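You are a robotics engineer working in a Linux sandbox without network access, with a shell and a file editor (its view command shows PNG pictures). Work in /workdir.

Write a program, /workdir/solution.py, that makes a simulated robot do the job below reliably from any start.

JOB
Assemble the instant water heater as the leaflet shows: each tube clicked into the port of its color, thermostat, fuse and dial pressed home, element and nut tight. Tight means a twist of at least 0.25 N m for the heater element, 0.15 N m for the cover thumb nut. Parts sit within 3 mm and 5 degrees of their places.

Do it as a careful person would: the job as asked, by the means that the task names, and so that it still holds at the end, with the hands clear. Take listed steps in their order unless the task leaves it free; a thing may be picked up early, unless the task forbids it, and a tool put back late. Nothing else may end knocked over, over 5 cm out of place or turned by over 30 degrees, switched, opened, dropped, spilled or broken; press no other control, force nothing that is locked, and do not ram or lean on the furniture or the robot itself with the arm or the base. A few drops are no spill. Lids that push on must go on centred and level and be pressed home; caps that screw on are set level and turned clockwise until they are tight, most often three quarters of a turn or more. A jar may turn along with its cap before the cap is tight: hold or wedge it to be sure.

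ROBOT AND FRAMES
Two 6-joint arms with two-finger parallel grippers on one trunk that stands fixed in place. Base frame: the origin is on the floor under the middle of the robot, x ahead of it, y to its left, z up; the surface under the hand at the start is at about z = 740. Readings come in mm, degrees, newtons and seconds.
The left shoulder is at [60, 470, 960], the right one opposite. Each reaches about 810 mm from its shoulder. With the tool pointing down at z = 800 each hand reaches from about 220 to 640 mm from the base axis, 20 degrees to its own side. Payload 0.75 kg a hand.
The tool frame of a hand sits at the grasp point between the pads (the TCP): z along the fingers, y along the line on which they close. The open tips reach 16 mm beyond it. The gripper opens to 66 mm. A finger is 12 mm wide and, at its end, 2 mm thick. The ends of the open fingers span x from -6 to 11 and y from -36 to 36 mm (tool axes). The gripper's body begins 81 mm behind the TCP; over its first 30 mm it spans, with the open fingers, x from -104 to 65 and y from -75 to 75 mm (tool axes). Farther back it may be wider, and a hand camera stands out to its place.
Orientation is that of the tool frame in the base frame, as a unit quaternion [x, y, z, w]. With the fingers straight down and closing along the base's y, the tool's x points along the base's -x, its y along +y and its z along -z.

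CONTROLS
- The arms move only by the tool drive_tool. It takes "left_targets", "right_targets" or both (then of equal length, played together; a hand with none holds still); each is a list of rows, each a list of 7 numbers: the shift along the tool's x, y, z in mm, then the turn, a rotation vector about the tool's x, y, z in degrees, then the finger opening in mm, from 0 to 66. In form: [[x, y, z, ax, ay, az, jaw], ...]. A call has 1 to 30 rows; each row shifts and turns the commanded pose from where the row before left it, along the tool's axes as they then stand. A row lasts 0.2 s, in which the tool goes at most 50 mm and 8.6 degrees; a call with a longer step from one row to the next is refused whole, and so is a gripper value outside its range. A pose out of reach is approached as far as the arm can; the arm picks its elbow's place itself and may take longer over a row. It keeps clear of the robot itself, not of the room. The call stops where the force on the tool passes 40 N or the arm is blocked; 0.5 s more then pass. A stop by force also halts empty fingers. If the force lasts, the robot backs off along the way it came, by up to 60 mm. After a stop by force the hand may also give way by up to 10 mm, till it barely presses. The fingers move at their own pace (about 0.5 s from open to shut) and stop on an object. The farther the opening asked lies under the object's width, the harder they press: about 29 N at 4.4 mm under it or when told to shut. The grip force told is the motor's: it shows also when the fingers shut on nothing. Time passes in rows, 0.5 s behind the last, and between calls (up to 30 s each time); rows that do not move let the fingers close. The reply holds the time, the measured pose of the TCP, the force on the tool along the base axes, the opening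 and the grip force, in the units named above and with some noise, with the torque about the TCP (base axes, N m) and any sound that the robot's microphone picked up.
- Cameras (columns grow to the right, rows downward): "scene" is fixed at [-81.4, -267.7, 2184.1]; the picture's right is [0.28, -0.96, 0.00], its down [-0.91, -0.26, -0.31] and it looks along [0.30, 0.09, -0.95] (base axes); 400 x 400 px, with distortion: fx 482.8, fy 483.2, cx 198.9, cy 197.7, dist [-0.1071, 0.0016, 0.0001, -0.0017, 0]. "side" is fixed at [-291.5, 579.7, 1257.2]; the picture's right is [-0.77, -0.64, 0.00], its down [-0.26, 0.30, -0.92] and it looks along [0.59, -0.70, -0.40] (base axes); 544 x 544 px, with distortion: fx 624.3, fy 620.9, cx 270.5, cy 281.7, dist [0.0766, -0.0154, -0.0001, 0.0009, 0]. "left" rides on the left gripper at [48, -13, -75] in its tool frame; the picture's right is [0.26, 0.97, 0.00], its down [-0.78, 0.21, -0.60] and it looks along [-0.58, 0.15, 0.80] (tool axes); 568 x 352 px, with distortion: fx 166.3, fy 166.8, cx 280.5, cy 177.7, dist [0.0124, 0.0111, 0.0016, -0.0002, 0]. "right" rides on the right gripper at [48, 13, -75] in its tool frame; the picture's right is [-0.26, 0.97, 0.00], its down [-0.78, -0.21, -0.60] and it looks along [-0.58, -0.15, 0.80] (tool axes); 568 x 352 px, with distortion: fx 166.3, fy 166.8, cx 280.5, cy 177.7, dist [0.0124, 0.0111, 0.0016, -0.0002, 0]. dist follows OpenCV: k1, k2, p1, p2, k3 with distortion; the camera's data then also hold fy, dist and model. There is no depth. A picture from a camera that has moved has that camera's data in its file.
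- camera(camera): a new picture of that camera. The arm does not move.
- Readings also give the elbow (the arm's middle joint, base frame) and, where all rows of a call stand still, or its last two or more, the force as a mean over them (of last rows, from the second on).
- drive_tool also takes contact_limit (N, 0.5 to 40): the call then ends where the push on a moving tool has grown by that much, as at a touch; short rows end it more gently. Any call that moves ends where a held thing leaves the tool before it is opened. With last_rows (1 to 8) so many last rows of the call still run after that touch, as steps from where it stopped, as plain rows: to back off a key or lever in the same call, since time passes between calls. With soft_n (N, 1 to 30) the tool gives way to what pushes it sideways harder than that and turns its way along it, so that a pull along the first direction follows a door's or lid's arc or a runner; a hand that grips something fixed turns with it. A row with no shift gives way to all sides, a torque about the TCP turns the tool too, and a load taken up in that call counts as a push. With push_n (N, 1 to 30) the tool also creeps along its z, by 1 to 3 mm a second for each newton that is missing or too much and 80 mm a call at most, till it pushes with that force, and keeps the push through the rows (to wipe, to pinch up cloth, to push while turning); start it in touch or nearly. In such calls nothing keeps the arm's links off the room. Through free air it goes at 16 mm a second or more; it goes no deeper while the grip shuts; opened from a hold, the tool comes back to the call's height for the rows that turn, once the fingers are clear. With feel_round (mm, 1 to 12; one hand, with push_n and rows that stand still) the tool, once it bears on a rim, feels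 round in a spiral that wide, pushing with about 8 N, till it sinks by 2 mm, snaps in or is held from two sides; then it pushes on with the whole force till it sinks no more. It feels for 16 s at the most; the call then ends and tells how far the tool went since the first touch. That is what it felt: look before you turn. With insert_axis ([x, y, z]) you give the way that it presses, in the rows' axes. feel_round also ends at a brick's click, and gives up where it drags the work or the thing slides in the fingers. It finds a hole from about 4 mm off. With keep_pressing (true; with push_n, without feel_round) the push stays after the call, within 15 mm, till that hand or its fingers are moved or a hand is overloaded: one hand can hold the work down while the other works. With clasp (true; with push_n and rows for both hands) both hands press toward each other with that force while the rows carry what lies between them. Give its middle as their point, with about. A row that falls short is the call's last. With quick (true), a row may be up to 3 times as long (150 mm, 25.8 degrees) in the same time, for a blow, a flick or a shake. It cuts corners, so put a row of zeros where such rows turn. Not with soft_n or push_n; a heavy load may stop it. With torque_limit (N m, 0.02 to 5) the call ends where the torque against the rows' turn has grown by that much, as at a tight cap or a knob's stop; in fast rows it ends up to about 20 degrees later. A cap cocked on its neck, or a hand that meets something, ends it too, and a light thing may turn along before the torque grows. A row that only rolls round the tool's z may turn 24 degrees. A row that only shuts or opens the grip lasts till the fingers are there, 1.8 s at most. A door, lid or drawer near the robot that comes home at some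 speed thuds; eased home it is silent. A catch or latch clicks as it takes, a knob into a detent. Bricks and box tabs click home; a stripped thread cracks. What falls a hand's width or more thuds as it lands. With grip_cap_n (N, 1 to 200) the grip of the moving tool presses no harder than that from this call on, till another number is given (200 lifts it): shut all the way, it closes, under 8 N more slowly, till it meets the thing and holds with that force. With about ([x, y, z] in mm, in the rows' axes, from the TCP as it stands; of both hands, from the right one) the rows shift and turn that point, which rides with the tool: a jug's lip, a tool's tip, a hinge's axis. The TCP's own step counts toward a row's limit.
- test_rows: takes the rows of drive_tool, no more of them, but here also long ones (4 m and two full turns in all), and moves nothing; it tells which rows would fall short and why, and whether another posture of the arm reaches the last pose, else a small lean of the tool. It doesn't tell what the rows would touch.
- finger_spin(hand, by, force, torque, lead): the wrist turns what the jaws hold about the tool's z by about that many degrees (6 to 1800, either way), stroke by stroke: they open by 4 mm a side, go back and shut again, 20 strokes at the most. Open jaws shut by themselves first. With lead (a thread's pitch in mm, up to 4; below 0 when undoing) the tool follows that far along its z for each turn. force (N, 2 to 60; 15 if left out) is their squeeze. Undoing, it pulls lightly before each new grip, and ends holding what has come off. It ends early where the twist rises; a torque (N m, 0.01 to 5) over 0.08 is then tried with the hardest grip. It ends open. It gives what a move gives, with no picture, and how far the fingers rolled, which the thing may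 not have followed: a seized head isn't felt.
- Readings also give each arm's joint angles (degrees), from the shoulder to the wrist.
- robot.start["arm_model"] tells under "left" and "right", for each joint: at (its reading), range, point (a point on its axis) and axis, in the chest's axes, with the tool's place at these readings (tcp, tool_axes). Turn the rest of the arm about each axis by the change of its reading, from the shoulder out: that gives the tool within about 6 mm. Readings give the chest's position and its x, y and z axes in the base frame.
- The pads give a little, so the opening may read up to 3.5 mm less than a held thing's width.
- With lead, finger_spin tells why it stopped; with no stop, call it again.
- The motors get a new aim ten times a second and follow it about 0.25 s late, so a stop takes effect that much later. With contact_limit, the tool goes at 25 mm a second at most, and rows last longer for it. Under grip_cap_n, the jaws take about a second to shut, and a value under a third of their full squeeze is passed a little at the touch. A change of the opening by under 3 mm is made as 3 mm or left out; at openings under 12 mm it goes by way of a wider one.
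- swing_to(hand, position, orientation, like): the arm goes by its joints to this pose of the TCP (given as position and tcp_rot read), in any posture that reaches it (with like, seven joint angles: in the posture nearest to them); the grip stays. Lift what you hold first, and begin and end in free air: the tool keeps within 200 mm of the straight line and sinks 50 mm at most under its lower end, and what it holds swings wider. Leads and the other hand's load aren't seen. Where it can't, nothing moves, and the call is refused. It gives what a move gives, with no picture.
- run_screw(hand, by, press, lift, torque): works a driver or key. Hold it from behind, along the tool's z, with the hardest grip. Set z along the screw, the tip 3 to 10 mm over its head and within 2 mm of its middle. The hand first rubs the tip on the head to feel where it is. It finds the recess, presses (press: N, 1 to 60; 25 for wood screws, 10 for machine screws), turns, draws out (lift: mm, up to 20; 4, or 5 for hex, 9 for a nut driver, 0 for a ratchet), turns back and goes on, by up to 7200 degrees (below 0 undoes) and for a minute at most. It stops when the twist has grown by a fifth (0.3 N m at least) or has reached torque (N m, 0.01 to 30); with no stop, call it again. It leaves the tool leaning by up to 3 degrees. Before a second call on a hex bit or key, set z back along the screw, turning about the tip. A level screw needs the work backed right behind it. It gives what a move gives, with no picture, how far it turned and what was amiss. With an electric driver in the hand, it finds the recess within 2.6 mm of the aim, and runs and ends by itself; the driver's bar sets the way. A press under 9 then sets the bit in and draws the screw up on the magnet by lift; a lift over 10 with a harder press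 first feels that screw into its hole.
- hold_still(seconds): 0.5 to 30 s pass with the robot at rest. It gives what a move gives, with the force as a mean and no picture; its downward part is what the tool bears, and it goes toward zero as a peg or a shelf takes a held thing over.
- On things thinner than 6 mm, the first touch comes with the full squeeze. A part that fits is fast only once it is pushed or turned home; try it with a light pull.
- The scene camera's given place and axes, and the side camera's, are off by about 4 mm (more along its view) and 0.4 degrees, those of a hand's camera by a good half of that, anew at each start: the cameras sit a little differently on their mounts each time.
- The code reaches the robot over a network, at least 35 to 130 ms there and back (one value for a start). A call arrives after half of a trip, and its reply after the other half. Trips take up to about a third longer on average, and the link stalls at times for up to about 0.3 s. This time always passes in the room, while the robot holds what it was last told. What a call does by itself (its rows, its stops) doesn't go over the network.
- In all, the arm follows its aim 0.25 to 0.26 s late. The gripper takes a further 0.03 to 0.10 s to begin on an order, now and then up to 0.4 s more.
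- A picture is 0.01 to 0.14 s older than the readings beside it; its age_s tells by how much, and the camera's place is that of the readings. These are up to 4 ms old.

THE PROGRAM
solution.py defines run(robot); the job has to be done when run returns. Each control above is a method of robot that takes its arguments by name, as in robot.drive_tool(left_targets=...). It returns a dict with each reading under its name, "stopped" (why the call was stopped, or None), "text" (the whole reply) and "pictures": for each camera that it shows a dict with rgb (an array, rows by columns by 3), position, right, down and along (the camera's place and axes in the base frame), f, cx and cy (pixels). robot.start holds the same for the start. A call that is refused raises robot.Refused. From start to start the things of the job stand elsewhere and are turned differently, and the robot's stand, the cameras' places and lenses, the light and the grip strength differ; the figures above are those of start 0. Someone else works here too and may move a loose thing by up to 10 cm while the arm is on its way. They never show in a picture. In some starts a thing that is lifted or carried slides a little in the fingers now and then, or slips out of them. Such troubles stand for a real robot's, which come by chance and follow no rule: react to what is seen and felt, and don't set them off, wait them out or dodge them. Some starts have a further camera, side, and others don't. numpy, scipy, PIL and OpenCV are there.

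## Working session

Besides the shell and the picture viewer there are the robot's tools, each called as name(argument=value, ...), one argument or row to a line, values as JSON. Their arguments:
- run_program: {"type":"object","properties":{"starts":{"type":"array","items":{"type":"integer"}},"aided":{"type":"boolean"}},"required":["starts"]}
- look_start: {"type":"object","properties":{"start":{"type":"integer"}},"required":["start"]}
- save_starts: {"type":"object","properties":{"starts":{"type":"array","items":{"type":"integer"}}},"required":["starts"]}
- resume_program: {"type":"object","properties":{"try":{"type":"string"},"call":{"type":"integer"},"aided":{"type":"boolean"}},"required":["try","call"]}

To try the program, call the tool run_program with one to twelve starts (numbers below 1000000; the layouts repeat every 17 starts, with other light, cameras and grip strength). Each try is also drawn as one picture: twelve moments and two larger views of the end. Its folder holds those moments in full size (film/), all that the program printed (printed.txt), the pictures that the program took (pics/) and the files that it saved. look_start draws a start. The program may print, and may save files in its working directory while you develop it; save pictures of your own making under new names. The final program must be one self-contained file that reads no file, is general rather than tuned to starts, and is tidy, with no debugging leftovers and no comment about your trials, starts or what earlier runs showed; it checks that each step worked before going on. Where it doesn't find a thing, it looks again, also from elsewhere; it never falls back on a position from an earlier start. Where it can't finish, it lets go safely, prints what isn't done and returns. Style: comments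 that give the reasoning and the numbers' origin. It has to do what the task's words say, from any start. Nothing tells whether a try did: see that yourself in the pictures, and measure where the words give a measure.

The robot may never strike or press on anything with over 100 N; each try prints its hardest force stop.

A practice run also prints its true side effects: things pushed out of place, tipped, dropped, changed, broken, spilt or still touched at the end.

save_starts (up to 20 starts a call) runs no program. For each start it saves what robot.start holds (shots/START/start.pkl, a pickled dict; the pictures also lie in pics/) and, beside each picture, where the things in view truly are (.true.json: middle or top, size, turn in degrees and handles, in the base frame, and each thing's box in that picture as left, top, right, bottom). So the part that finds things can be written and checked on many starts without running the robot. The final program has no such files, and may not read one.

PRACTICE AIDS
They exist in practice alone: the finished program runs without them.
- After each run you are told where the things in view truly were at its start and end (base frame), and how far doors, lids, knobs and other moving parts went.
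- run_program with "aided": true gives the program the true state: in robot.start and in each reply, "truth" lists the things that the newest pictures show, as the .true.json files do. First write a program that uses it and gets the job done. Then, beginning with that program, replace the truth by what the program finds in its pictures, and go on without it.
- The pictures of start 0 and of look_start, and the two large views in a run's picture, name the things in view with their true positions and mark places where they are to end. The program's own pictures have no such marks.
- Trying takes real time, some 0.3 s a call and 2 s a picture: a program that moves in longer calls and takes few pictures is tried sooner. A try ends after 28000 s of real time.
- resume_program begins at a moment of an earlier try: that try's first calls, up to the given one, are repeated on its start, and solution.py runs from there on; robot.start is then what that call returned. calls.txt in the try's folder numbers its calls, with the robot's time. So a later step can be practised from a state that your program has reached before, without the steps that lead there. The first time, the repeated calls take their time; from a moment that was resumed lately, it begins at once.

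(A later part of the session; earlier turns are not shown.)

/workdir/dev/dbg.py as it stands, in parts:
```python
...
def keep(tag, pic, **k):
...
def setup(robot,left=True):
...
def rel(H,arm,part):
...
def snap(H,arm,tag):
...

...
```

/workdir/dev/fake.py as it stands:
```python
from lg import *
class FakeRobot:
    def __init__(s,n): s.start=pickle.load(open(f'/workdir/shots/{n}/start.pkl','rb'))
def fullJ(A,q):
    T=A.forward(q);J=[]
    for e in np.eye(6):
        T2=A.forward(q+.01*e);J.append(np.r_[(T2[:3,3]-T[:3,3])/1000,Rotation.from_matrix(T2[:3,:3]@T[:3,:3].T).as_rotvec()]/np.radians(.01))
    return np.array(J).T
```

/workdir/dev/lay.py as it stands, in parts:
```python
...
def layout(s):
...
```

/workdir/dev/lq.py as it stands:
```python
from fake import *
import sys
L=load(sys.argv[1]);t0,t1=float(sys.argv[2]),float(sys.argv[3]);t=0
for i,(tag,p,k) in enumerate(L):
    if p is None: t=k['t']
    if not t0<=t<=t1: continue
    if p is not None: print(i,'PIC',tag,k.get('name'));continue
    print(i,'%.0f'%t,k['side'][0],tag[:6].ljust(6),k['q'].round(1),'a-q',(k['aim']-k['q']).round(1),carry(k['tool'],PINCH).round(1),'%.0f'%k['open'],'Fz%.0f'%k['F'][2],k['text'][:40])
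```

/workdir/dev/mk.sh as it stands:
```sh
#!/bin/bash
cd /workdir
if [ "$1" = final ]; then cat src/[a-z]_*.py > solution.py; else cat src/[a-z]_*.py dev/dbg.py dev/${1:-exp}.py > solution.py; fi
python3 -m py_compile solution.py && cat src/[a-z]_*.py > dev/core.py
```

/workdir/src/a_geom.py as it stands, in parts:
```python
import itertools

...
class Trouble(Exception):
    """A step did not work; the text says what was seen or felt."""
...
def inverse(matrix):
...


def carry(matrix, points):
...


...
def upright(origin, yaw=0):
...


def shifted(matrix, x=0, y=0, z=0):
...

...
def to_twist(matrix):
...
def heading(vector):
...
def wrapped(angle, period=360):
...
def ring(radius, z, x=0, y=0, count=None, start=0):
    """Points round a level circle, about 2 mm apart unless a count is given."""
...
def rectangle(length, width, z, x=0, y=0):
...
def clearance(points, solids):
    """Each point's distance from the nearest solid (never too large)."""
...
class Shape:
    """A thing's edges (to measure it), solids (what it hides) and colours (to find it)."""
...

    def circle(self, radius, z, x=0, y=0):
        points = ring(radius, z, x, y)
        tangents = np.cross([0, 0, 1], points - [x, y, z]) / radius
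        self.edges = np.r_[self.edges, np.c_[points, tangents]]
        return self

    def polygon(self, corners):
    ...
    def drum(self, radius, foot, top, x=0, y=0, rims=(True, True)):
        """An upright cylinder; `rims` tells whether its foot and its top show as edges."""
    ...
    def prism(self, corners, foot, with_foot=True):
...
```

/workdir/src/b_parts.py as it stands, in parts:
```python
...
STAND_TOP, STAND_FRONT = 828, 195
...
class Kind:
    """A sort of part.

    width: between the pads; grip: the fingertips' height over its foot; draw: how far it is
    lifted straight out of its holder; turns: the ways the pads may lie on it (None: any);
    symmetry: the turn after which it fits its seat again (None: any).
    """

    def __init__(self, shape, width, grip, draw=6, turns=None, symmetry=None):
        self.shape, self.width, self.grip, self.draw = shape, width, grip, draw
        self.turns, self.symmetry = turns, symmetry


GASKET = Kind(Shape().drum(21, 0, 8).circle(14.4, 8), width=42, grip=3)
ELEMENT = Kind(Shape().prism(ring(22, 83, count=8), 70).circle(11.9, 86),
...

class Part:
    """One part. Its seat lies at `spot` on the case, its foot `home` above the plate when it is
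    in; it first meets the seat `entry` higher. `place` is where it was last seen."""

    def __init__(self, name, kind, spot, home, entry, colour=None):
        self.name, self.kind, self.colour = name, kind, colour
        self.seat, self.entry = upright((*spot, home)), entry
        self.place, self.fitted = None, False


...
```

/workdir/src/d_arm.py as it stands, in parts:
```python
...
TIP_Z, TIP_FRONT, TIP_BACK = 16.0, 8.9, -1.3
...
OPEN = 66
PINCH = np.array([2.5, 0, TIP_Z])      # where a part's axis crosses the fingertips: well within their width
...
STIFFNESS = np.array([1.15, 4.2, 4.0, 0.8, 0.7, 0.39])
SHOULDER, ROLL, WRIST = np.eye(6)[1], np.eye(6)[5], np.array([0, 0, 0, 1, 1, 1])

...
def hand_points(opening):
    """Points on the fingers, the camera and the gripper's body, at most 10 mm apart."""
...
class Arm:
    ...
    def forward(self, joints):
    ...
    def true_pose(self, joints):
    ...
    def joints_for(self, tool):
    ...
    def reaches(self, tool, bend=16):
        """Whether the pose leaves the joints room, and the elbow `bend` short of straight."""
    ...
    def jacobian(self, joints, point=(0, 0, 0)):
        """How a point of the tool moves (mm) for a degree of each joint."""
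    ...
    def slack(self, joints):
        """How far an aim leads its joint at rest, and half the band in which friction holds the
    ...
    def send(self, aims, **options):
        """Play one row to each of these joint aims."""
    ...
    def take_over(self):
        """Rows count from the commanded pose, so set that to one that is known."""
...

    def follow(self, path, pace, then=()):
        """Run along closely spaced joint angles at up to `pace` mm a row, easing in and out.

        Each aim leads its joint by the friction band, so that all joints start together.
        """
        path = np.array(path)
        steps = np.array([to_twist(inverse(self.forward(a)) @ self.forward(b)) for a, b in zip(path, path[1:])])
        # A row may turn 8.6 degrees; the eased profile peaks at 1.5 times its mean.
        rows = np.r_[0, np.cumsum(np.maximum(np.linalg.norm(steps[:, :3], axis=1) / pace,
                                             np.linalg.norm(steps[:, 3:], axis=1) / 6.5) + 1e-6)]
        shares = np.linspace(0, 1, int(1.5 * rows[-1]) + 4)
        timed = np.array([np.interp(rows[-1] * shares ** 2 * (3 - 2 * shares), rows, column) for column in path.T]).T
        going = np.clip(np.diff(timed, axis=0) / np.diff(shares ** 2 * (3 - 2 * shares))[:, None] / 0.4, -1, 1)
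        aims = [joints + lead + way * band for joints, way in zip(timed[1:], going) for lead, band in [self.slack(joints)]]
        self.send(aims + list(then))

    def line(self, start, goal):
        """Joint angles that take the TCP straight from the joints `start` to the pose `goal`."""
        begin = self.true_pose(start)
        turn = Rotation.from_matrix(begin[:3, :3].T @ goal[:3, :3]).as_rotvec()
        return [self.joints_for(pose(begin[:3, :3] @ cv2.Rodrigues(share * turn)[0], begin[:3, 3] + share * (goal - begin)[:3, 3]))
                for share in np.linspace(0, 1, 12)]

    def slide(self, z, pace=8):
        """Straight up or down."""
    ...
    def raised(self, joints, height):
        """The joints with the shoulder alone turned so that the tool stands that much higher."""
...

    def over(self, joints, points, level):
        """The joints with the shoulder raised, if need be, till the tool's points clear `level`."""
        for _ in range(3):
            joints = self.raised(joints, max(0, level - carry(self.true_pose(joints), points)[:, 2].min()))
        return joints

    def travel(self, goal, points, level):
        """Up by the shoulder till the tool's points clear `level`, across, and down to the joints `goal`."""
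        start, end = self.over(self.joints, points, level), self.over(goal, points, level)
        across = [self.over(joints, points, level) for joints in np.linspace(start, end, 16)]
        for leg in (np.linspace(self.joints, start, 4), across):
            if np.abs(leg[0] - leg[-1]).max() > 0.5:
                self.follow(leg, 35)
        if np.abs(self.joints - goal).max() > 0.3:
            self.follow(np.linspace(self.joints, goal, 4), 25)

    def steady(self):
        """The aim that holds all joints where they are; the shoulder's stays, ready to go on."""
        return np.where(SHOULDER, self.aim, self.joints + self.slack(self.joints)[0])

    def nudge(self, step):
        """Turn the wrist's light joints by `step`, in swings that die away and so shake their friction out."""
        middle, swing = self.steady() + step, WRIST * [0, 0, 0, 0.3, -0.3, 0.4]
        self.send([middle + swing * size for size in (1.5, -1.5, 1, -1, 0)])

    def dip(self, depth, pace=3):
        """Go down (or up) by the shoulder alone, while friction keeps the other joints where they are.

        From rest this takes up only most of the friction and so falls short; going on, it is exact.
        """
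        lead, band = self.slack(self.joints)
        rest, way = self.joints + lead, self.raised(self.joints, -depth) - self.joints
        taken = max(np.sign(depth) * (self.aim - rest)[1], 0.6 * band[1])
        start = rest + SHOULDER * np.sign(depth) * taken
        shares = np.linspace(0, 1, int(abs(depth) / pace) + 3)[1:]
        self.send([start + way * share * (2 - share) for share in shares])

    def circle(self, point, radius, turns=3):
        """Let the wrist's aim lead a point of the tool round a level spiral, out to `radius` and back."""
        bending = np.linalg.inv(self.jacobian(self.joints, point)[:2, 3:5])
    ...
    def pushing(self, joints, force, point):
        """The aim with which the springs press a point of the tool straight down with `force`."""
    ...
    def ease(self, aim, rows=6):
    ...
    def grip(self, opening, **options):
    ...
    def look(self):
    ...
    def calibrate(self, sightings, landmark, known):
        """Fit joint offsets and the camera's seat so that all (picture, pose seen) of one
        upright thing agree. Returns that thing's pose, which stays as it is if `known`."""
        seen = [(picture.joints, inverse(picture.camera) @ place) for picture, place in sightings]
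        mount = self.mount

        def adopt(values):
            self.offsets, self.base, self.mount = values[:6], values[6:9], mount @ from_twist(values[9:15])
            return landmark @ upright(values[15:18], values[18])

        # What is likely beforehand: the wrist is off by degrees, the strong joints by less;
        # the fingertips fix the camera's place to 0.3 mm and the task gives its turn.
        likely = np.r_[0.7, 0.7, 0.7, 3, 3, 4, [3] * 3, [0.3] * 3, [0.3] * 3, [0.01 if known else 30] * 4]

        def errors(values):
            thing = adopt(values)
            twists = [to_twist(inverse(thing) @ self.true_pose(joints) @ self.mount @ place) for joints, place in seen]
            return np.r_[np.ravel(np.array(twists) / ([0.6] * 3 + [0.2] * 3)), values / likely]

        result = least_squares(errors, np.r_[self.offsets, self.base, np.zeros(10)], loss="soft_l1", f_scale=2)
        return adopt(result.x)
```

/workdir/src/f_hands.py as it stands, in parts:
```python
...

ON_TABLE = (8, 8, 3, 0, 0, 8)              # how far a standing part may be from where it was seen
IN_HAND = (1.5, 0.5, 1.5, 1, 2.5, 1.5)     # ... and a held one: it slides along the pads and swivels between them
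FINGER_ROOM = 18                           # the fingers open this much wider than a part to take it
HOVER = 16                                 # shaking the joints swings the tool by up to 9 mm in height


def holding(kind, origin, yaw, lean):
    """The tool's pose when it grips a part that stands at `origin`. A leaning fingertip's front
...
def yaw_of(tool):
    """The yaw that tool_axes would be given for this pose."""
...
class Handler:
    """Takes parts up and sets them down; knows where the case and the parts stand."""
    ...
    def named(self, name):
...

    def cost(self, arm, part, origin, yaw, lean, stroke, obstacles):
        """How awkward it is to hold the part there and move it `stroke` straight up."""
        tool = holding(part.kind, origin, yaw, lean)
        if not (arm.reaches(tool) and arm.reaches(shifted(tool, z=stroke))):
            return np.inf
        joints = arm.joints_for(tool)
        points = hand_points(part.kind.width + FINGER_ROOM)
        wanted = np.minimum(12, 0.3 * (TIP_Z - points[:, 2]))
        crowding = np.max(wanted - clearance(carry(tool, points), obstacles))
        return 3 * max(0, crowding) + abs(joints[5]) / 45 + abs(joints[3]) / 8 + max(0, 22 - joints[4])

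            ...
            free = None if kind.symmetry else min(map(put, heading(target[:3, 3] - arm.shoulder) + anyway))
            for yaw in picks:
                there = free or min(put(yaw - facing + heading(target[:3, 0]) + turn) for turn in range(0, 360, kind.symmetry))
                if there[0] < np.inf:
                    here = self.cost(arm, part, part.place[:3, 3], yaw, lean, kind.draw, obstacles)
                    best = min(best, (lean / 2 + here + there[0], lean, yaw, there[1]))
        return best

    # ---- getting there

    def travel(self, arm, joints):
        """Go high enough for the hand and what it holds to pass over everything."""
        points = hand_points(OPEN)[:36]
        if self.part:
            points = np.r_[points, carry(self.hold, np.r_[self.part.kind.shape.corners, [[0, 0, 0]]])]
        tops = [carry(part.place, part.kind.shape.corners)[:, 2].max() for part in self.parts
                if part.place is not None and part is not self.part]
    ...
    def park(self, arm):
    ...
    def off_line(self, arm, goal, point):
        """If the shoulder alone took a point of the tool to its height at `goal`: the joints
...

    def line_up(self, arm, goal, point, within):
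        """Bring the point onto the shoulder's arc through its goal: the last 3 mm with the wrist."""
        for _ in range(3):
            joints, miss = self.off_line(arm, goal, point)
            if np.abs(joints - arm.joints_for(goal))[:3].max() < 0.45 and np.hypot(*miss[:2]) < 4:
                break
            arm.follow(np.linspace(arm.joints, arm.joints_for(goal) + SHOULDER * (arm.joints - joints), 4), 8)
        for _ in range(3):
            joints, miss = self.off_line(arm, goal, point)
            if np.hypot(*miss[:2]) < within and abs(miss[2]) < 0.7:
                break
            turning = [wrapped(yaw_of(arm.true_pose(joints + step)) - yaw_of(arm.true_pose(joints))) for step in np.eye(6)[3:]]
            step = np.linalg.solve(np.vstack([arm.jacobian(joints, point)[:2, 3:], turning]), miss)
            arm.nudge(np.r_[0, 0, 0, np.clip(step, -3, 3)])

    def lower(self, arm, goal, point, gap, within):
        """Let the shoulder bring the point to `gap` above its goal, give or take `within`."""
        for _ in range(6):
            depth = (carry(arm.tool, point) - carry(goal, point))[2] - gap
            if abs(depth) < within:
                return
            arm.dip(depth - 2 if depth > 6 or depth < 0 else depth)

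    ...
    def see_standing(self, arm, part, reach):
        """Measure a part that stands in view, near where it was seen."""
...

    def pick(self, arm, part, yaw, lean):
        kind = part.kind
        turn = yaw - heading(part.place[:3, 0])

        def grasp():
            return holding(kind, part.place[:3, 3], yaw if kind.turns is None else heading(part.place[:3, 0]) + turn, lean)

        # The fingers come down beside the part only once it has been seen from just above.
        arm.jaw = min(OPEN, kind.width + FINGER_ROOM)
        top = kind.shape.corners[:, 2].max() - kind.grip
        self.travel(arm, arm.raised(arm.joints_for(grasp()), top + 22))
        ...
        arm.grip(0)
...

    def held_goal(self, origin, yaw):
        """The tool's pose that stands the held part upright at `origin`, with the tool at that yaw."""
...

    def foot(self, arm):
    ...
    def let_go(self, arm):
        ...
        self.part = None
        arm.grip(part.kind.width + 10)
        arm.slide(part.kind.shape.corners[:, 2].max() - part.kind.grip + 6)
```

```bash
cd /workdir && python3 - <<'E'
s=open('src/d_arm.py').read()
a=s.index('    def follow(self');b=s.index('    def line(self')
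s=s[:a]+'''    def follow(self, path, pace):
        """Run along closely spaced joint angles at up to `pace` mm a row, easing in and out.

        On the way each aim leads its joint by the friction band, so that all joints start
        together; at the end it goes back to the band's middle.
        """
        path = np.array(path)
        steps = np.array([to_twist(inverse(self.forward(a)) @ self.forward(b)) for a, b in zip(path, path[1:])])
        # A row may turn 8.6 degrees; the eased profile peaks at 1.5 times its mean.
        rows = np.r_[0, np.cumsum(np.maximum(np.linalg.norm(steps[:, :3], axis=1) / pace,
                                             np.linalg.norm(steps[:, 3:], axis=1) / 6.5) + 1e-6)]
        shares = np.linspace(0, 1, int(1.5 * rows[-1]) + 4)
        shares = shares ** 2 * (3 - 2 * shares)
        timed = np.array([np.interp(rows[-1] * shares, rows, column) for column in path.T]).T
        going = np.clip(np.diff(timed, axis=0) / np.diff(shares)[:, None] / 0.4, -1, 1)
        aims = [joints + lead + way * band for joints, way in zip(timed[1:], going) for lead, band in [self.slack(joints)]]
        self.send(aims + [aims[-1], path[-1] + self.slack(path[-1])[0]])

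'''+s[b:]
a=s.index('    def over(self');b=s.index('    def circle(self')
s=s[:a]+'''    def over(self, joints, points, level):
        """The joints raised, if need be, till the tool's points clear `level`.

        The shoulder does it until the upper arm is upright and then the elbow, for an elbow
        that goes behind the shoulder can meet what hangs on the wall.
        """
        for _ in range(5):
            missing = max(0, level - carry(self.true_pose(joints), points)[:, 2].min())
            way = SHOULDER if joints[1] > UPRIGHT else np.array([0, 0, 1, 0, -1, 0])
            joints = joints + way * min(missing, 100) / (self.jacobian(joints)[2] @ way)
            joints[1] = max(joints[1], UPRIGHT)
        return joints

    def travel(self, goal, points, level):
        """Up till the tool's points clear `level`, across, and down to the joints `goal`."""
        start, end = self.over(self.joints, points, level), self.over(goal, points, level)
        across = [self.over(joints, points, level) for joints in np.linspace(start, end, 16)]
        for leg in (np.linspace(self.joints, start, 4), across, np.linspace(end, goal, 4)):
            if np.abs(leg[0] - leg[-1]).max() > 0.3:
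                self.follow(leg, 35)

    def nudge(self, step):
        """Turn the wrist's light joints by `step`, in swings that die away and so shake their friction out."""
        swing = np.array([0, 0, 0, 0.3, -0.3, 0.4])
        self.send([self.aim + np.r_[0, 0, 0, step] + swing * size for size in (1.5, -1.5, 1, -1, 0)])

    def dip(self, depth, pace=3):
        """Go down (or up) by the shoulder alone, while friction keeps the other joints where they are.

        From rest this takes up only most of the friction and so falls short; going on, it is exact.
        """
        lead, band = self.slack(self.joints)
        taken = np.sign(depth) * (self.aim - self.joints - lead)[1]
        start = self.aim + SHOULDER * np.sign(depth) * max(0, 0.6 * band[1] - taken)
        way = self.raised(self.joints, -depth) - self.joints
        shares = np.linspace(0, 1, int(abs(depth) / pace) + 3)[1:]
        self.send([start + way * share * (2 - share) for share in shares])

'''+s[b:]
s=s.replace("SHOULDER, ROLL, WRIST = np.eye(6)[1], np.eye(6)[5], np.array([0, 0, 0, 1, 1, 1])","SHOULDER, ROLL = np.eye(6)[1], np.eye(6)[5]\nUPRIGHT = -8.0                         # the shoulder's angle with the elbow just ahead of it")
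s=s.replace("[0.3] * 3, [0.3] * 3, [0.01 if known else 30] * 4]","[0.3] * 3, [0.3] * 3, [0.01] * 4 if known else [30, 30, 0.01, 30]]")
s=s.replace("likely = np.r_[0.7, 0.7, 0.7, 3, 3, 4, [3] * 3,","likely = np.r_[0.7, 0.7, 0.7, 3, 3, 4, 3, 3, 1,")
open('src/d_arm.py','w').write(s)

s=open('src/b_parts.py').read()
s=s.replace('''    width: between the pads; grip: the fingertips' height over its foot; draw: how far it is
    lifted straight out of its holder; turns: the ways the pads may lie on it (None: any);
    symmetry: the turn after which it fits its seat again (None: any).
    """

    def __init__(self, shape, width, grip, draw=6, turns=None, symmetry=None):
        self.shape, self.width, self.grip, self.draw = shape, width, grip, draw
        self.turns, self.symmetry = turns, symmetry
''','''    widths: its width between the pads for each way they may lie on it; grip: the fingertips'
    height over its foot; ledge: the height of what they land on beside it, if anything; draw: how
    far it is lifted straight out of its holder; symmetry: the turn after which it fits its seat again.
    """

    def __init__(self, shape, widths, grip, ledge=None, draw=6, symmetry=None):
        self.shape, self.widths, self.grip, self.ledge = shape, widths, grip, ledge
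        self.draw, self.symmetry = draw, symmetry
        self.top = shape.corners[:, 2].max()


def all_round(width):
    return dict.fromkeys(range(0, 360, 15), width)
''')
a=s.index('GASKET = Kind');b=s.index('class Part:')
s=s[:a]+'''GASKET = Kind(Shape().drum(21, 0, 8).circle(14.4, 8), all_round(42), grip=3, ledge=0)
ELEMENT = Kind(Shape().prism(ring(22, 83, count=8), 70).circle(11.9, 86),
               dict.fromkeys(np.arange(22.5, 360, 45), 40.6), grip=73.5, draw=80)
THERMOSTAT = Kind(Shape().prism(rectangle(29.8, 21.7, 20), 0).drum(4.1, 20, 36).drum(3, 36, 45, rims=(False, True)),
                  {0: 22, 90: 30, 180: 22, 270: 30}, grip=7, ledge=0, symmetry=180)
FUSE = Kind(Shape().drum(7.4, 0, 16, rims=(False, True)).circle(7.9, 0), all_round(15), grip=7, ledge=0)
COLLET = Kind(Shape().drum(9.9, 9, 14).circle(4.2, 14), all_round(20), grip=10, ledge=0, draw=12)
COVER = Kind(Shape().prism(rectangle(162, 86, 35, -6), 0).drum(15, 35, 49).circle(4.8, 49)
             .circle(5.3, 35, 46, 15).polygon(rectangle(52.5, 36, 35, -52.3)),
             all_round(30), grip=38, ledge=35, symmetry=360)
NUT = Kind(Shape().drum(12, 0, 12).circle(3.3, 12), all_round(24), grip=4, ledge=0)
DIAL = Kind(Shape().drum(14.9, 0, 13, rims=(True, False)).circle(14.1, 14).circle(10.9, 14).circle(8, 14),
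            all_round(30), grip=4, ledge=0)
TUBE = Kind(Shape().drum(7, 70, 99, rims=(True, False)).circle(6.4, 100).circle(3.85, 100).drum(4.05, 0, 70, rims=(True, False)),
            all_round(14), grip=76, draw=40)


'''+s[b:]
open('src/b_parts.py','w').write(s)

s=open('src/f_hands.py').read()
s=s.replace("ON_TABLE = (8, 8, 3, 0, 0, 8) ","ON_TABLE = (8, 8, 0, 0, 0, 8) ")
s=s.replace("HOVER = 16                                 # shaking the joints swings the tool by up to 9 mm in height\n","HOVER = 16                                 # a long move ends within about 8 mm of its goal's height\n")
a=s.index('    def cost(self');b=s.index('    # ---- getting there')
s=s[:a]+'''    def cost(self, arm, kind, width, origin, yaw, lean, stroke, obstacles):
        """How awkward it is to hold such a part there and move it `stroke` straight up."""
        tool = holding(kind, origin, yaw, lean)
        if not (arm.reaches(tool) and arm.reaches(shifted(tool, z=stroke))):
            return np.inf
        joints, points = arm.joints_for(tool), hand_points(width + FINGER_ROOM)
        wanted = np.minimum(12, 0.3 * (TIP_Z - points[:, 2]))
        crowding = np.max(wanted - clearance(carry(tool, points), obstacles))
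        # On the shoulder's slanting arc the fingers should come down beside the part, not onto it.
        arc = arm.jacobian(joints, PINCH)[:, 1]
        sweep = abs(arc @ tool[:3, 1] / arc[2]) * min(kind.top - kind.grip, 24)
        return 3 * max(0, crowding) + max(0, sweep - 4) + abs(joints[5]) / 45 + abs(joints[3]) / 8 + max(0, 22 - joints[4])

    def plan(self, arm, part, target, entry, symmetry):
        """Choose (cost, lean, turn of the pads on the part, the tool's yaw at the target)."""
        kind, obstacles = part.kind, self.obstacles(part)
        best = (np.inf,)
        for lean in range(0, 40, 3):
            if lean / 2 >= best[0]:
                break

            @functools.cache
            def put(yaw, width):
                return self.cost(arm, kind, width, target[:3, 3], yaw, lean, entry, obstacles), yaw

            for turn, width in kind.widths.items():
                here = self.cost(arm, kind, width, part.place[:3, 3], heading(part.place[:3, 0]) + turn, lean, kind.draw, obstacles)
                if here < best[0]:
                    turns = np.arange(turn, turn + 360, symmetry) if symmetry else range(0, 360, 15)
                    there = min(put(heading(target[:3, 0]) + extra % 360, width) for extra in turns)
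                    best = min(best, (lean / 2 + here + there[0], lean, turn, there[1]))
        return best

'''+s[b:]
a=s.index('    def line_up(self');b=s.index('    def lower(self')
s=s[:a]+'''    def line_up(self, arm, goal, point, within):
        """Bring the point onto the shoulder's arc through its goal. The wrist does the last
        3.5 mm, which tilts the tool by a degree at most."""
        joints, miss = self.off_line(arm, goal, point)
        if np.hypot(*miss[:2]) > 3.5:
            arm.follow(np.linspace(arm.joints, arm.joints_for(goal) + arm.joints - joints, 4), 8)
        for _ in range(3):
            joints, miss = self.off_line(arm, goal, point)
            if np.hypot(*miss[:2]) < within and abs(miss[2]) < 0.8:
                break
            turning = [wrapped(yaw_of(arm.true_pose(joints + step)) - yaw_of(arm.true_pose(joints))) for step in np.eye(6)[3:]]
            step = np.linalg.solve(np.vstack([arm.jacobian(joints, point)[:2, 3:], turning]), miss)
            arm.nudge(np.clip(0.85 * step, -3, 3))

'''+s[b:]
a=s.index('    def pick(self');b=s.index('    def held_goal')
s=s[:a]+'''    def feel_ledge(self, arm, part):
        """Set the open fingertips down beside the part: a picture cannot tell a small thing's
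        height to the millimetre. The shoulder is sent 3 mm further until they stop following."""
        def gap():
            tips = [(x, side * arm.opening / 2, TIP_Z) for x in (TIP_BACK, TIP_FRONT) for side in (1, -1)]
            return carry(arm.tool, tips)[:, 2].min() - part.place[2, 3] - part.kind.ledge

        arm.dip(gap())
        for _ in range(5):
            before = gap()
            arm.dip(max(before, 0) + 3)
            if before - gap() < 1:
                part.place = shifted(part.place, z=gap())
                return
        raise Trouble(f"nothing was felt under the {part.name}")

    def pick(self, arm, part, turn, lean):
        kind, width = part.kind, part.kind.widths[turn]
        yaw, round_part = heading(part.place[:3, 0]) + turn, len(kind.widths) > 8 and not kind.symmetry

        def grasp():
            return holding(kind, part.place[:3, 3], yaw if round_part else heading(part.place[:3, 0]) + turn, lean)

        # The fingers come down beside the part only once it has been seen from just above.
        arm.jaw = min(OPEN, width + FINGER_ROOM)
        self.travel(arm, arm.raised(arm.joints_for(grasp()), kind.top - kind.grip + 22))
        self.see_standing(arm, part, 8)
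        self.line_up(arm, grasp(), PINCH, 2)
        if kind.ledge is not None:
            self.lower(arm, grasp(), PINCH, 2, 3)
            self.feel_ledge(arm, part)
            self.lower(arm, grasp(), PINCH, 3, 2)
        else:
            self.lower(arm, grasp(), PINCH, 5, 3)
        self.see_standing(arm, part, 0)
        self.line_up(arm, grasp(), PINCH, 1.2)
        self.lower(arm, grasp(), PINCH, 0, 1)
        arm.grip(0)
        if not width - 4.5 < arm.opening < width + 1.5:
            raise Trouble(f"the fingers shut to {arm.opening:.0f} mm on the {part.name}")
        self.part, self.hold = part, inverse(arm.tool) @ part.place
        self.hold[1, 3] -= carry(self.hold, (0, 0, kind.grip))[1]
        arm.slide(kind.draw + 4)

'''+s[b:]
s=s.replace("arm.grip(part.kind.width + 10)","arm.grip(arm.opening + 11)").replace("part.kind.shape.corners[:, 2].max() - part.kind.grip + 6)","part.kind.top - part.kind.grip + 8)\n        arm.take_over()")
open('src/f_hands.py','w').write(s)
s=open('src/a_geom.py').read()
s=s.replace("import itertools","import functools\nimport itertools")
open('src/a_geom.py','w').write(s)
E
cat > dev/exp.py <<'E'
_fl=Handler.feel_ledge
def fl(self,arm,part):
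    z=part.place[2,3];_fl(self,arm,part);print('  ledge',arm.side,'%.1f'%(part.place[2,3]-z))
Handler.feel_ledge=fl
def approach(H,arm,part,yaw,seat,entry,look=True):
    goal=lambda:H.held_goal(carry(seat(),(0,0,entry)),yaw)
    point=lambda:H.hold[:3,3]
    H.travel(arm,arm.raised(arm.joints_for(goal()),HOVER))
    if look: ok=snap(H,arm,'hover')
    H.line_up(arm,goal(),point(),2);H.lower(arm,goal(),point(),6,2)
    if look: ok=snap(H,arm,'near');H.line_up(arm,goal(),point(),.7)
    H.lower(arm,goal(),point(),3,2)
def show(t,H,arm,part):
    a,b=rel(H,arm,part);print(' ',t,a.round(1),b.round(1),'Fz',arm.reply[arm.side+'_force'][2])
def touch(H,arm,part,over=4):
    arm.dip(rel(H,arm,part)[0][2]-part.entry+over);show('touch',H,arm,part)
def press(H,arm,part,forces,step=4):
    for f in forces:
        d=rel(H,arm,part)[0][2]
        q=arm.joints_for(shifted(arm.tool,z=-np.clip(d,0,step)))
        arm.ease(arm.pushing(q,f,H.hold[:3,3]));show('push%d'%f,H,arm,part)
        if 'snap' in arm.reply['text']: break
    snap(H,arm,'home');show('seen',H,arm,part)
def set_down(H,arm,part,target,symmetry):
    c,lean,turn,yaw=H.plan(arm,part,target,10,symmetry);print(part.name,'stage',round(c,1),lean,turn,round(yaw))
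    H.pick(arm,part,turn,lean)
    approach(H,arm,part,yaw,lambda:target,0,False)
    for _ in range(4):
        z=H.foot(arm)[2];arm.dip(max(z-target[2,3],0)+3)
        if z-H.foot(arm)[2]<1: break
    print('  down',(H.foot(arm)-target[:3,3]).round(1))
    H.let_go(arm);part.place=upright((*part.place[:2,3],target[2,3]),heading(part.place[:3,0]))
    pic=arm.look();keep('staged',pic,name=part.name,place=part.place)
    H.park(arm)
def install(H,arm,part,forces):
    c,lean,turn,yaw=H.plan(arm,part,H.case@part.seat,part.entry+HOVER,part.kind.symmetry);print(part.name,round(c,1),lean,turn,round(yaw))
    H.pick(arm,part,turn,lean)
    approach(H,arm,part,yaw,lambda:H.case@part.seat,part.entry)
    touch(H,arm,part);arm.circle(H.hold[:3,3],3);show('circle',H,arm,part)
    press(H,arm,part,forces)
    H.let_go(arm);part.fitted=True;pic=arm.look();keep('after',pic,name=part.name,place=part.place,case=H.case)
def main(robot):
    H=setup(robot,True);L,R=H.left,H.right
    cover=H.named('cover')
    set_down(H,L,cover,upright((110,-20,STAND_TOP),-90),360)
    for nm in('gasket','thermostat','fuse'):
        part=H.named(nm)
        set_down(H,L,part,cover.place@upright((-52,0,35)),part.kind.symmetry)
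        install(H,R,part,(2,) if nm=='gasket' else (3,8,14,20,25))
        H.park(R)
E
dev/mk.sh exp; cd dev; cat > t3.py <<'E'
from fake import *
from lay import layout
import time
TN={'gasket':'heater gasket','fuse':'thermal fuse','thermostat':'thermostat','element':'heater element','thumb nut':'cover thumb nut','dial':'thermostat dial','white tube':'white vent tube','blue tube':'blue inlet tube','red tube':'red outlet tube','cover':'wiring cover'}
def tpose(t,z=None): return upright([t["centre"][0], t["centre"][1], t["foot_top_z"][0] if z is None else z], t["yaw"])
def world(n):
    H=Handler(FakeRobot(n));T=layout(n);H.case=tpose(T['instant heater case'],882)
    tray=tpose(T['tube tray'])
    ys=iter((-70,0,70))
    for p in H.parts:
        if p.name in TN: p.place=tpose(T[TN[p.name]])
        else: p.place=shifted(tray@upright((next(ys),-20,0)),z=4)
        if p.name=='cover': p.place=p.place@upright((6,0,0))
    return H
if __name__=='__main__':
  for n in range(17):
    H=world(n);L,R=H.left,H.right;out=[];t=time.time()
    f=lambda r:'%s'%('--' if r[0]==np.inf else '%.0f/%d'%(r[0],r[1]))
    cover=H.named('cover');st=upright((110,-20,828),-90)
    out.append('cov '+f(H.plan(L,cover,st,10,360)));cover.place=st
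    for p in H.parts:
        s=p.name[:3]+' '
        if p.name in('gasket','thermostat','fuse'):
            tg=st@upright((-52,0,35));s+=f(H.plan(L,p,tg,10,p.kind.symmetry))+' ';p.place=tg
        if p.name=='element': s+=f(H.plan(L,p,H.case@p.seat,p.entry+HOVER,None))+' '
        s+=f(H.plan(R,p,H.case@p.seat,p.entry+HOVER,p.kind.symmetry));p.place=H.case@p.seat;out.append(s)
    print(n,'|'.join(out),'%.0fs'%(time.time()-t))
E
python3 t3.py
```

```text
0 cov 1/0|gas 0/0 0/0|ele 21/30 9/15|the 3/0 1/0|fus 0/0 2/0|col 2/3|col 2/0|col 2/0|cov 3/0|thu 1/0|dia 1/0|blu 0/0|whi 0/0|red 3/6 2s
1 cov 1/0|gas 0/0 1/0|ele 4/6 22/27|the 6/0 2/0|fus 0/0 0/0|col 3/6|col 1/0|col 2/3|cov 1/0|thu 0/0|dia 3/0|blu 8/15|whi 4/6|red 2/3 2s
2 cov 3/3|gas 0/0 0/0|ele 28/39 12/18|the 4/0 1/0|fus 0/0 2/0|col 1/0|col 2/3|col 2/3|cov 3/0|thu 0/0|dia 0/0|blu 0/0|whi 0/0|red 5/9 2s
3 cov 1/0|gas 0/0 5/9|ele 17/24 11/21|the 7/0 0/0|fus 0/0 1/0|col 15/18|col 2/3|col 2/3|cov 0/0|thu 0/0|dia 0/0|blu 13/24|whi 6/12|red 0/0 3s
4 cov 1/0|gas 0/0 1/0|ele 9/15 24/30|the 5/0 2/0|fus 0/0 0/0|col 15/18|col 5/9|col 3/6|cov 1/0|thu 0/0|dia 1/0|blu 12/21|whi 8/15|red 7/12 3s
5 cov 1/0|gas 0/0 1/0|ele 14/21 20/30|the 7/0 2/0|fus 0/0 1/0|col 11/15|col 9/12|col 5/9|cov 2/0|thu 0/0|dia 1/0|blu 11/21|whi 10/18|red 8/15 3s
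6 cov 5/6|gas 0/0 1/0|ele -- 7/12|the 5/0 2/0|fus 0/0 0/0|col 2/3|col 2/3|col 2/0|cov 2/0|thu 0/0|dia 1/0|blu 0/0|whi 0/0|red 0/0 2s
7 cov 1/0|gas 0/0 1/0|ele 12/18 15/27|the 7/0 25/18|fus 0/0 1/0|col 7/12|col 15/18|col 33/24|cov 6/6|thu 4/6|dia 11/12|blu 9/18|whi 14/24|red 21/30 5s
8 cov 1/0|gas 0/0 0/0|ele 19/24 11/18|the 6/0 1/0|fus 0/0 2/0|col 2/3|col 1/0|col 2/0|cov 1/0|thu 1/0|dia 4/0|blu 0/0|whi 0/0|red 0/0 2s
9 cov 1/0|gas 0/0 1/0|ele 25/36 7/12|the 4/0 2/0|fus 0/0 1/0|col 1/0|col 2/3|col 2/0|cov 2/0|thu 0/0|dia 0/0|blu 0/0|whi 2/3|red 5/9 2s
10 cov 1/0|gas 0/0 0/0|ele 15/27 3/6|the 3/0 1/0|fus 0/0 1/0|col 2/3|col 2/3|col 2/3|cov 0/0|thu 0/0|dia 0/0|blu 3/6|whi 0/0|red 0/0 2s
11 cov 1/0|gas 0/0 0/0|ele -- 6/12|the 6/0 1/0|fus 0/0 0/0|col 2/0|col 2/3|col 2/3|cov 3/0|thu 0/0|dia 1/0|blu 0/0|whi 0/0|red 0/0 2s
12 cov 1/0|gas 0/0 0/0|ele 13/21 8/15|the 5/0 1/0|fus 0/0 1/0|col 2/3|col 2/3|col 2/3|cov 0/0|thu 0/0|dia 0/0|blu 0/0|whi 0/0|red 0/0 2s
13 cov 1/0|gas 0/0 0/0|ele 5/9 26/21|the 4/0 1/0|fus 0/0 1/0|col 2/3|col 2/3|col 2/3|cov 0/0|thu 0/0|dia 0/0|blu 3/6|whi 0/0|red 0/0 2s
14 cov 1/0|gas 0/0 0/0|ele 15/24 7/12|the 5/0 1/0|fus 0/0 1/0|col 2/3|col 2/3|col 2/0|cov 0/0|thu 0/0|dia 0/0|blu 5/9|whi 0/0|red 0/0 2s
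15 cov 1/0|gas 0/0 1/0|ele -- 6/9|the 5/0 2/0|fus 0/0 1/0|col 1/0|col 2/3|col 2/0|cov 2/0|thu 0/0|dia 0/0|blu 0/0|whi 0/0|red 0/0 2s
16 cov 1/0|gas 0/0 0/0|ele 7/12 8/12|the 5/0 1/0|fus 0/0 0/0|col 1/0|col 2/3|col 2/0|cov 1/0|thu 0/0|dia 1/0|blu 5/9|whi 0/0|red 0/0 2s
```

run_program(
  starts=[12,7],
  aided=true,
)

```text
start 12: the program ran to its end; ended at 128 s after 68 calls; force stops 1, the hardest at 40 N; side effects: inst cover is still touched; picture: runs/014_start12/film.png
truly, at the start (base frame, mm): instant heater case middle [369.0, -122.0, 839.0], turned -114.0 degrees; heater gasket middle [345.0, 223.0, 748.0], turned -89.0 degrees; port collet middle [401.0, -320.0, 751.0], turned -86.0 degrees; port collet middle [406.0, -390.0, 751.0], turned -86.0 degrees; port collet middle [411.0, -460.0, 751.0], turned -86.0 degrees; wiring cover middle [535.0, 155.0, 768.0], turned -89.0 degrees; heater element middle [351.0, 83.0, 790.0], turned -89.0 degrees; thermostat middle [350.0, 153.0, 766.0], turned -89.0 degrees; thermal fuse middle [420.0, 224.0, 752.0], turned -89.0 degrees; cover thumb nut middle [323.0, -346.0, 750.0], turned -86.0 degrees; thermostat dial middle [330.0, -445.0, 751.0], turned -86.0 degrees; blue inlet tube middle [501.0, -313.0, 794.0], turned -86.0 degrees; white vent tube middle [506.0, -383.0, 794.0], turned -86.0 degrees; red outlet tube middle [511.0, -452.0, 794.0], turned -86.0 degrees; tube tray middle [426.0, -388.0, 757.0], turned -86.0 degrees; heater tray middle [450.0, 154.0, 778.0], turned -89.0 degrees
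truly, at the end (base frame, mm): instant heater case middle [369.0, -122.0, 839.0], turned -114.0 degrees; heater gasket middle [345.0, 223.0, 748.0], turned -89.0 degrees; port collet middle [401.0, -320.0, 751.0], turned -86.0 degrees; port collet middle [406.0, -390.0, 751.0], turned -86.0 degrees; port collet middle [411.0, -460.0, 751.0], turned -86.0 degrees; wiring cover middle [116.0, -19.0, 857.0], turned -90.0 degrees; heater element middle [351.0, 83.0, 790.0], turned -89.0 degrees; thermostat middle [350.0, 153.0, 766.0], turned -89.0 degrees; thermal fuse middle [420.0, 224.0, 752.0], turned -89.0 degrees; cover thumb nut middle [323.0, -346.0, 750.0], turned -86.0 degrees; thermostat dial middle [330.0, -445.0, 751.0], turned -86.0 degrees; blue inlet tube middle [501.0, -313.0, 794.0], turned -86.0 degrees; white vent tube middle [506.0, -383.0, 794.0], turned -86.0 degrees; red outlet tube middle [511.0, -452.0, 794.0], turned -86.0 degrees; tube tray middle [426.0, -388.0, 757.0], turned -86.0 degrees; heater tray middle [450.0, 154.0, 778.0], turned -89.0 degrees
offsets [-0.   -0.39 -0.34  2.81 -0.05 -0.27] [ 0.   -0.    0.21] [-0.53 -1.24 -4.17 -0.3   0.16  0.14] [ 364.25 -115.87  882.  ] -113.5
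offsets [ 1.7  -0.25  0.33 -3.42  0.06  0.43] [-11.91   2.15   0.01] [ 0.23  1.16 -1.88 -0.48 -0.01  0.28] [ 364.25 -115.87  882.  ] -113.5
cover stage 1.9 0 45 -45
  ledge left 1.0
   ! 128 stopped in row 2 (left hand): the force on the tool passed its limit at 40 N (the readings are from after the stop); the commanded pose is now the measured one
 in lower
    arm.dip(depth - 2 if depth > 6 or depth < 0 else depth)
    ~~~~~~~^^^^^^^^^^^^^^^^^^^^^^^^^^^^^^^^^^^^^^^^^^^^^^^^
  File "solution.py", line 900, in g
    try: return f(self,*a,**k)
                ~^^^^^^^^^^^^^
  File "solution.py", line 582, in dip
    self.send([start + way * share * (2 - share) for share in shares])
    ~~~~~~~~~^^^^^^^^^^^^^^^^^^^^^^^^^^^^^^^^^^^^^^^^^^^^^^^^^^^^^^^^^
  File "solution.py", line 502, in send
    raise Stopped(self.reply["stopped"] or "a pose was out of reach")
<run_path>.Stopped: stopped in row 2 (left hand): the force on the tool passed its limit at 40 N (the readings are from after the stop); the commanded pose is now the measured one

start 7: the program ran to its end; ended at 131 s after 65 calls; force stops 1, the hardest at 40 N; side effects: inst cover is still touched; picture: runs/014_start7/film.png
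truly, at the start (base frame, mm): instant heater case middle [453.0, -33.0, 839.0], turned -17.0 degrees; heater gasket middle [326.0, 286.0, 748.0], turned -89.0 degrees; port collet middle [408.0, -298.0, 751.0], turned -85.0 degrees; port collet middle [415.0, -368.0, 751.0], turned -85.0 degrees; port collet middle [421.0, -438.0, 751.0], turned -85.0 degrees; wiring cover middle [517.0, 219.0, 768.0], turned -89.0 degrees; heater element middle [332.0, 146.0, 790.0], turned -89.0 degrees; thermostat middle [332.0, 216.0, 766.0], turned -89.0 degrees; thermal fuse middle [401.0, 287.0, 752.0], turned -89.0 degrees; cover thumb nut middle [330.0, -326.0, 750.0], turned -85.0 degrees; thermostat dial middle [340.0, -425.0, 751.0], turned -85.0 degrees; blue inlet tube middle [508.0, -289.0, 794.0], turned -85.0 degrees; white vent tube middle [514.0, -359.0, 794.0], turned -85.0 degrees; red outlet tube middle [521.0, -428.0, 794.0], turned -85.0 degrees; tube tray middle [435.0, -366.0, 757.0], turned -85.0 degrees; heater tray middle [432.0, 218.0, 778.0], turned -89.0 degrees
truly, at the end (base frame, mm): instant heater case middle [453.0, -33.0, 839.0], turned -17.0 degrees; heater gasket middle [326.0, 286.0, 748.0], turned -89.0 degrees; port collet middle [408.0, -298.0, 751.0], turned -85.0 degrees; port collet middle [415.0, -368.0, 751.0], turned -85.0 degrees; port collet middle [421.0, -438.0, 751.0], turned -85.0 degrees; wiring cover middle [122.0, -17.0, 857.0], turned -91.0 degrees; heater element middle [332.0, 146.0, 790.0], turned -89.0 degrees; thermostat middle [332.0, 216.0, 766.0], turned -89.0 degrees; thermal fuse middle [401.0, 287.0, 752.0], turned -89.0 degrees; cover thumb nut middle [330.0, -326.0, 750.0], turned -85.0 degrees; thermostat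 dial middle [340.0, -425.0, 751.0], turned -85.0 degrees; blue inlet tube middle [508.0, -289.0, 794.0], turned -85.0 degrees; white vent tube middle [514.0, -359.0, 794.0], turned -85.0 degrees; red outlet tube middle [521.0, -428.0, 794.0], turned -85.0 degrees; tube tray middle [435.0, -366.0, 757.0], turned -85.0 degrees; heater tray middle [432.0, 217.0, 778.0], turned -89.0 degrees
offsets [-0.   -0.11 -0.4   2.58  1.54 -2.22] [-0.   -0.    0.19] [ 2.28  0.22  2.52 -0.09  0.04 -0.11] [442.5  -26.59 882.  ] -16.0
offsets [ 0.85 -0.18 -0.08 -0.71  1.37  1.26] [-10.83   3.26  -0.27] [ 0.95 -1.67 -0.98  0.05 -0.08  0.09] [442.5  -26.59 882.  ] -16.0
cover stage 1.3 0 30 -60
  ledge left 1.7
   ! 130 stopped in row 4 (left hand): the force on the tool passed its limit at 40 N (the readings are from after the stop); the commanded pose is now the measured one
 line 1004, in set_down
    z=H.foot(arm)[2];arm.dip(max(z-target[2,3],0)+3)
                     ~~~~~~~^^^^^^^^^^^^^^^^^^^^^^^^
  File "solution.py", line 900, in g
    try: return f(self,*a,**k)
                ~^^^^^^^^^^^^^
  File "solution.py", line 582, in dip
    self.send([start + way * share * (2 - share) for share in shares])
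    ~~~~~~~~~^^^^^^^^^^^^^^^^^^^^^^^^^^^^^^^^^^^^^^^^^^^^^^^^^^^^^^^^^
  File "solution.py", line 502, in send
    raise Stopped(self.reply["stopped"] or "a pose was out of reach")
<run_path>.Stopped: stopped in row 4 (left hand): the force on the tool passed its limit at 40 N (the readings are from after the stop); the commanded pose is now the measured one
```

```bash
cd /workdir/dev && python3 lq.py 014_start12 85 130; python3 lq.py 014_start7 110 135; ls ../runs/014_start12/film
```

```text
22 85 l dip    [-35.4  57.4  45.9   3.5  75.8  10.1] a-q [ 0.1  0.  -1.2 -0.1  0.5  0.2] [528.3 153.  787.1] 48 Fz4 
23 86 l dip    [-35.4  58.1  46.1   3.4  75.8  10.1] a-q [ 0.  -0.3 -1.4  0.   0.5  0.2] [525.8 154.4 780. ] 48 Fz2 
24 88 l dip    [-35.4  58.2  45.1   3.6  76.5  10.1] a-q [ 0.1 -2.6 -0.4 -0.1 -0.1  0.2] [527.6 153.5 783.8] 48 Fz-6 
25 89 l dip    [-35.4  58.1  45.6   3.5  75.8  10.1] a-q [ 0.1 -0.3 -0.9 -0.1  0.5  0.2] [527.8 153.2 782.1] 48 Fz2 
26 90 l dip    [-35.4  58.4  45.4   3.5  75.9  10.1] a-q [ 0.  -0.  -0.7 -0.   0.4  0.2] [527.4 153.5 780.1] 48 Fz6 
27 91 l dip    [-35.4  58.6  45.1   3.5  76.2  10.1] a-q [ 0.1  0.2 -0.4 -0.1  0.1  0.2] [527.5 153.6 780.1] 48 Fz10 
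28 93 l dip    [-35.4  58.1  45.4   3.4  75.9  10.1] a-q [ 0.  -2.2 -0.7 -0.   0.4  0.2] [528.4 152.8 783.3] 48 Fz-3 
29 94 l dip    [-35.4  57.9  45.2   3.5  76.3  10.1] a-q [ 0.1 -2.5 -0.5 -0.1  0.   0.2] [528.5 153.  786.4] 48 Fz-5 
30 95 l nudge  [-35.4  57.5  45.4   3.3  76.9  10. ] a-q [ 0.  -2.1 -0.7 -0.1 -0.3  0.2] [526.3 153.5 789. ] 48 Fz-3 
31 97 l nudge  [-35.4  57.5  45.3   3.5  76.3  10. ] a-q [ 0.  -2.1 -0.6 -0.  -0.1  0.2] [529.  152.6 789.3] 48 Fz-4 
32 98 l dip    [-35.4  57.8  45.2   3.5  76.5  10. ] a-q [ 0.1 -0.7 -0.5 -0.1 -0.3  0.2] [528.1 153.1 787.4] 48 Fz2 
33 99 l dip    [-35.4  58.4  44.9   3.4  76.6  10. ] a-q [ 0.  -0.9 -0.2  0.  -0.4  0.2] [527.2 153.5 782.2] 48 Fz1 
34 100 l grip   [-35.4  58.4  45.    3.4  76.6  10. ] a-q [ 0.1 -0.9 -0.3  0.  -0.4  0.2] [526.9 153.1 782.2] 29 Fz2 
35 102 l follow [-35.4  58.2  44.4   3.5  77.5  10. ] a-q [-0.  -2.  -0.7 -0.1  0.3 -0. ] [526.7 153.5 786.8] 29 Fz-4 
36 106 l follow [-35.3  35.5  44.5   3.7  77.6  10. ] a-q [-0.1 -1.8 -1.  -0.3  0.   0.1] [ 545.9  142.9 1022.2] 29 Fz-7 
37 111 l follow [-84.5  16.3  75.    3.4  70.9 -38.2] a-q [ 0.2 -1.8 -0.8 -0.1  0.3  0.2] [ 109.7  -27.7 1018.9] 29 Fz-1 
38 114 l follow [-84.6  31.8  74.9   3.6  71.4 -38.2] a-q [ 0.3 -1.2 -0.6 -0.2 -0.2  0.2] [109.3 -23.5 882.2] 29 Fz-1 
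39 116 l dip    [-84.5  32.3  75.2   3.6  70.6 -38.2] a-q [ 0.2 -0.3 -0.8 -0.2  0.6  0.2] [110.1 -24.3 876.2] 29 Fz3 
40 117 l dip    [-84.4  32.7  74.8   3.5  70.9 -38. ] a-q [ 0.2 -0.1 -0.5 -0.1  0.4  0. ] [110.1 -24.5 874.5] 29 Fz7 
41 118 l dip    [-84.5  32.8  74.7   3.6  71.  -38.1] a-q [ 0.2  0.2 -0.4 -0.2  0.2  0.1] [110.  -24.6 874.4] 29 Fz11 
42 119 l dip    [-84.5  33.1  74.2   3.5  71.7 -38. ] a-q [ 0.2  0.3  0.2 -0.2 -0.4 -0. ] [110.1 -24.6 874.3] 29 Fz14 
43 120 l dip    [-84.5  33.1  74.2   3.5  71.7 -38. ] a-q [ 0.2  0.6  0.2 -0.2 -0.4  0. ] [110.  -24.6 874.3] 29 Fz18 
44 121 l dip    [-84.5  33.1  74.2   3.6  71.6 -38.1] a-q [ 0.2  1.   0.1 -0.3 -0.3  0.1] [110.  -24.6 874.3] 29 Fz16 
45 123 l dip    [-84.5  33.1  74.3   3.5  71.6 -38. ] a-q [ 0.2  1.5  0.1 -0.2 -0.3  0. ] [109.7 -24.4 874.1] 29 Fz22 
46 124 l dip    [-84.5  33.4  73.9   3.5  71.8 -38. ] a-q [ 0.2  1.8  0.4 -0.2 -0.6  0. ] [110.  -24.7 872.7] 29 Fz22 
47 125 l dip    [-84.5  33.4  73.9   3.5  71.8 -38. ] a-q [ 0.2  2.3  0.4 -0.2 -0.6  0. ] [109.9 -24.7 872.6] 29 Fz31 
48 126 l dip    [-84.5  33.4  73.9   3.5  71.8 -38. ] a-q [ 0.2  2.8  0.4 -0.2 -0.6  0. ] [109.9 -24.7 872.6] 29 Fz29 
49 127 l dip    [-84.5  33.5  73.9   3.5  71.8 -38. ] a-q [ 0.2  3.3  0.4 -0.2 -0.6  0. ] [109.9 -24.8 872.6] 29 Fz34 
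50 128 l dip    [-84.4  33.4  73.9   3.5  71.8 -38. ] a-q [0. 0. 0. 0. 0. 0.] [110.4 -24.6 872.8] 29 Fz3 stopped in row 2 (left hand): the force 
33 112 l follow [-83.3  15.3  75.9   0.6  69.1 -23.7] a-q [-0.3 -1.2 -0.8  0.1  0.1 -0.4] [ 113.4  -25.  1023.2] 29 Fz-4 
34 115 l follow [-83.4  31.5  75.8   0.6  69.1 -23.8] a-q [-0.3 -1.3 -0.6  0.1  0.  -0.3] [112.4 -23.3 881.1] 29 Fz-2 
35 117 l dip    [-83.4  32.4  75.8   0.8  69.3 -23.9] a-q [-0.2 -0.7 -0.5 -0.1 -0.2 -0.1] [112.5 -21.5 874. ] 29 Fz-0 
36 118 l dip    [-83.4  32.4  75.7   0.8  69.4 -23.9] a-q [-0.2 -0.5 -0.5 -0.1 -0.2 -0.1] [112.5 -21.7 874. ] 29 Fz4 
37 119 l dip    [-83.4  32.4  75.7   0.8  69.4 -23.9] a-q [-0.2 -0.2 -0.5 -0.1 -0.2 -0.1] [112.5 -21.7 873.9] 29 Fz6 
38 120 l dip    [-83.4  32.5  75.6   0.7  69.5 -23.9] a-q [-0.3 -0.  -0.4  0.  -0.3 -0.2] [112.5 -21.7 873.9] 29 Fz8 
39 121 l dip    [-83.4  32.5  75.6   0.7  69.5 -23.9] a-q [-0.3  0.3 -0.4  0.  -0.3 -0.2] [112.5 -21.7 873.9] 29 Fz10 
40 122 l dip    [-83.4  32.7  75.2   0.8  70.  -24.2] a-q [-0.2  0.3  0.  -0.1 -0.8  0.1] [112.5 -21.7 873.7] 29 Fz11 
41 123 l dip    [-83.4  32.7  75.3   0.7  69.8 -24.3] a-q [-0.2  0.9 -0.1 -0.  -0.6  0.2] [112.5 -21.7 873.4] 28 Fz16 
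42 124 l dip    [-83.4  33.   75.1   0.8  69.8 -24.3] a-q [-0.2  1.2  0.1 -0.1 -0.7  0.2] [112.7 -22.3 872.2] 29 Fz18 
43 126 l dip    [-83.4  33.1  75.    0.9  69.9 -24.3] a-q [-0.2  1.5  0.2 -0.2 -0.7  0.3] [113.  -22.4 871.3] 29 Fz21 
44 127 l dip    [-83.4  33.1  75.    0.9  69.9 -24.3] a-q [-0.2  1.8  0.2 -0.2 -0.7  0.3] [112.9 -22.4 871.3] 29 Fz27 
45 128 l dip    [-83.4  33.3  74.8   0.8  70.1 -24.3] a-q [-0.2  2.   0.5 -0.1 -1.   0.3] [112.8 -22.5 871.3] 29 Fz24 
46 129 l dip    [-83.4  33.3  74.8   0.8  70.1 -24.3] a-q [-0.2  2.3  0.5 -0.1 -1.   0.3] [112.8 -22.5 871.3] 29 Fz27 
47 130 l dip    [-83.4  33.3  74.6   0.8  70.4 -24.3] a-q [0. 0. 0. 0. 0. 0.] [113.1 -22.4 871.5] 29 Fz0 stopped in row 4 (left hand): the force 
00_0s.png
01_6s.png
02_17s.png
03_31s.png
04_43s.png
05_56s.png
06_72s.png
07_85s.png
08_95s.png
09_106s.png
10_118s.png
11_128s.png
```

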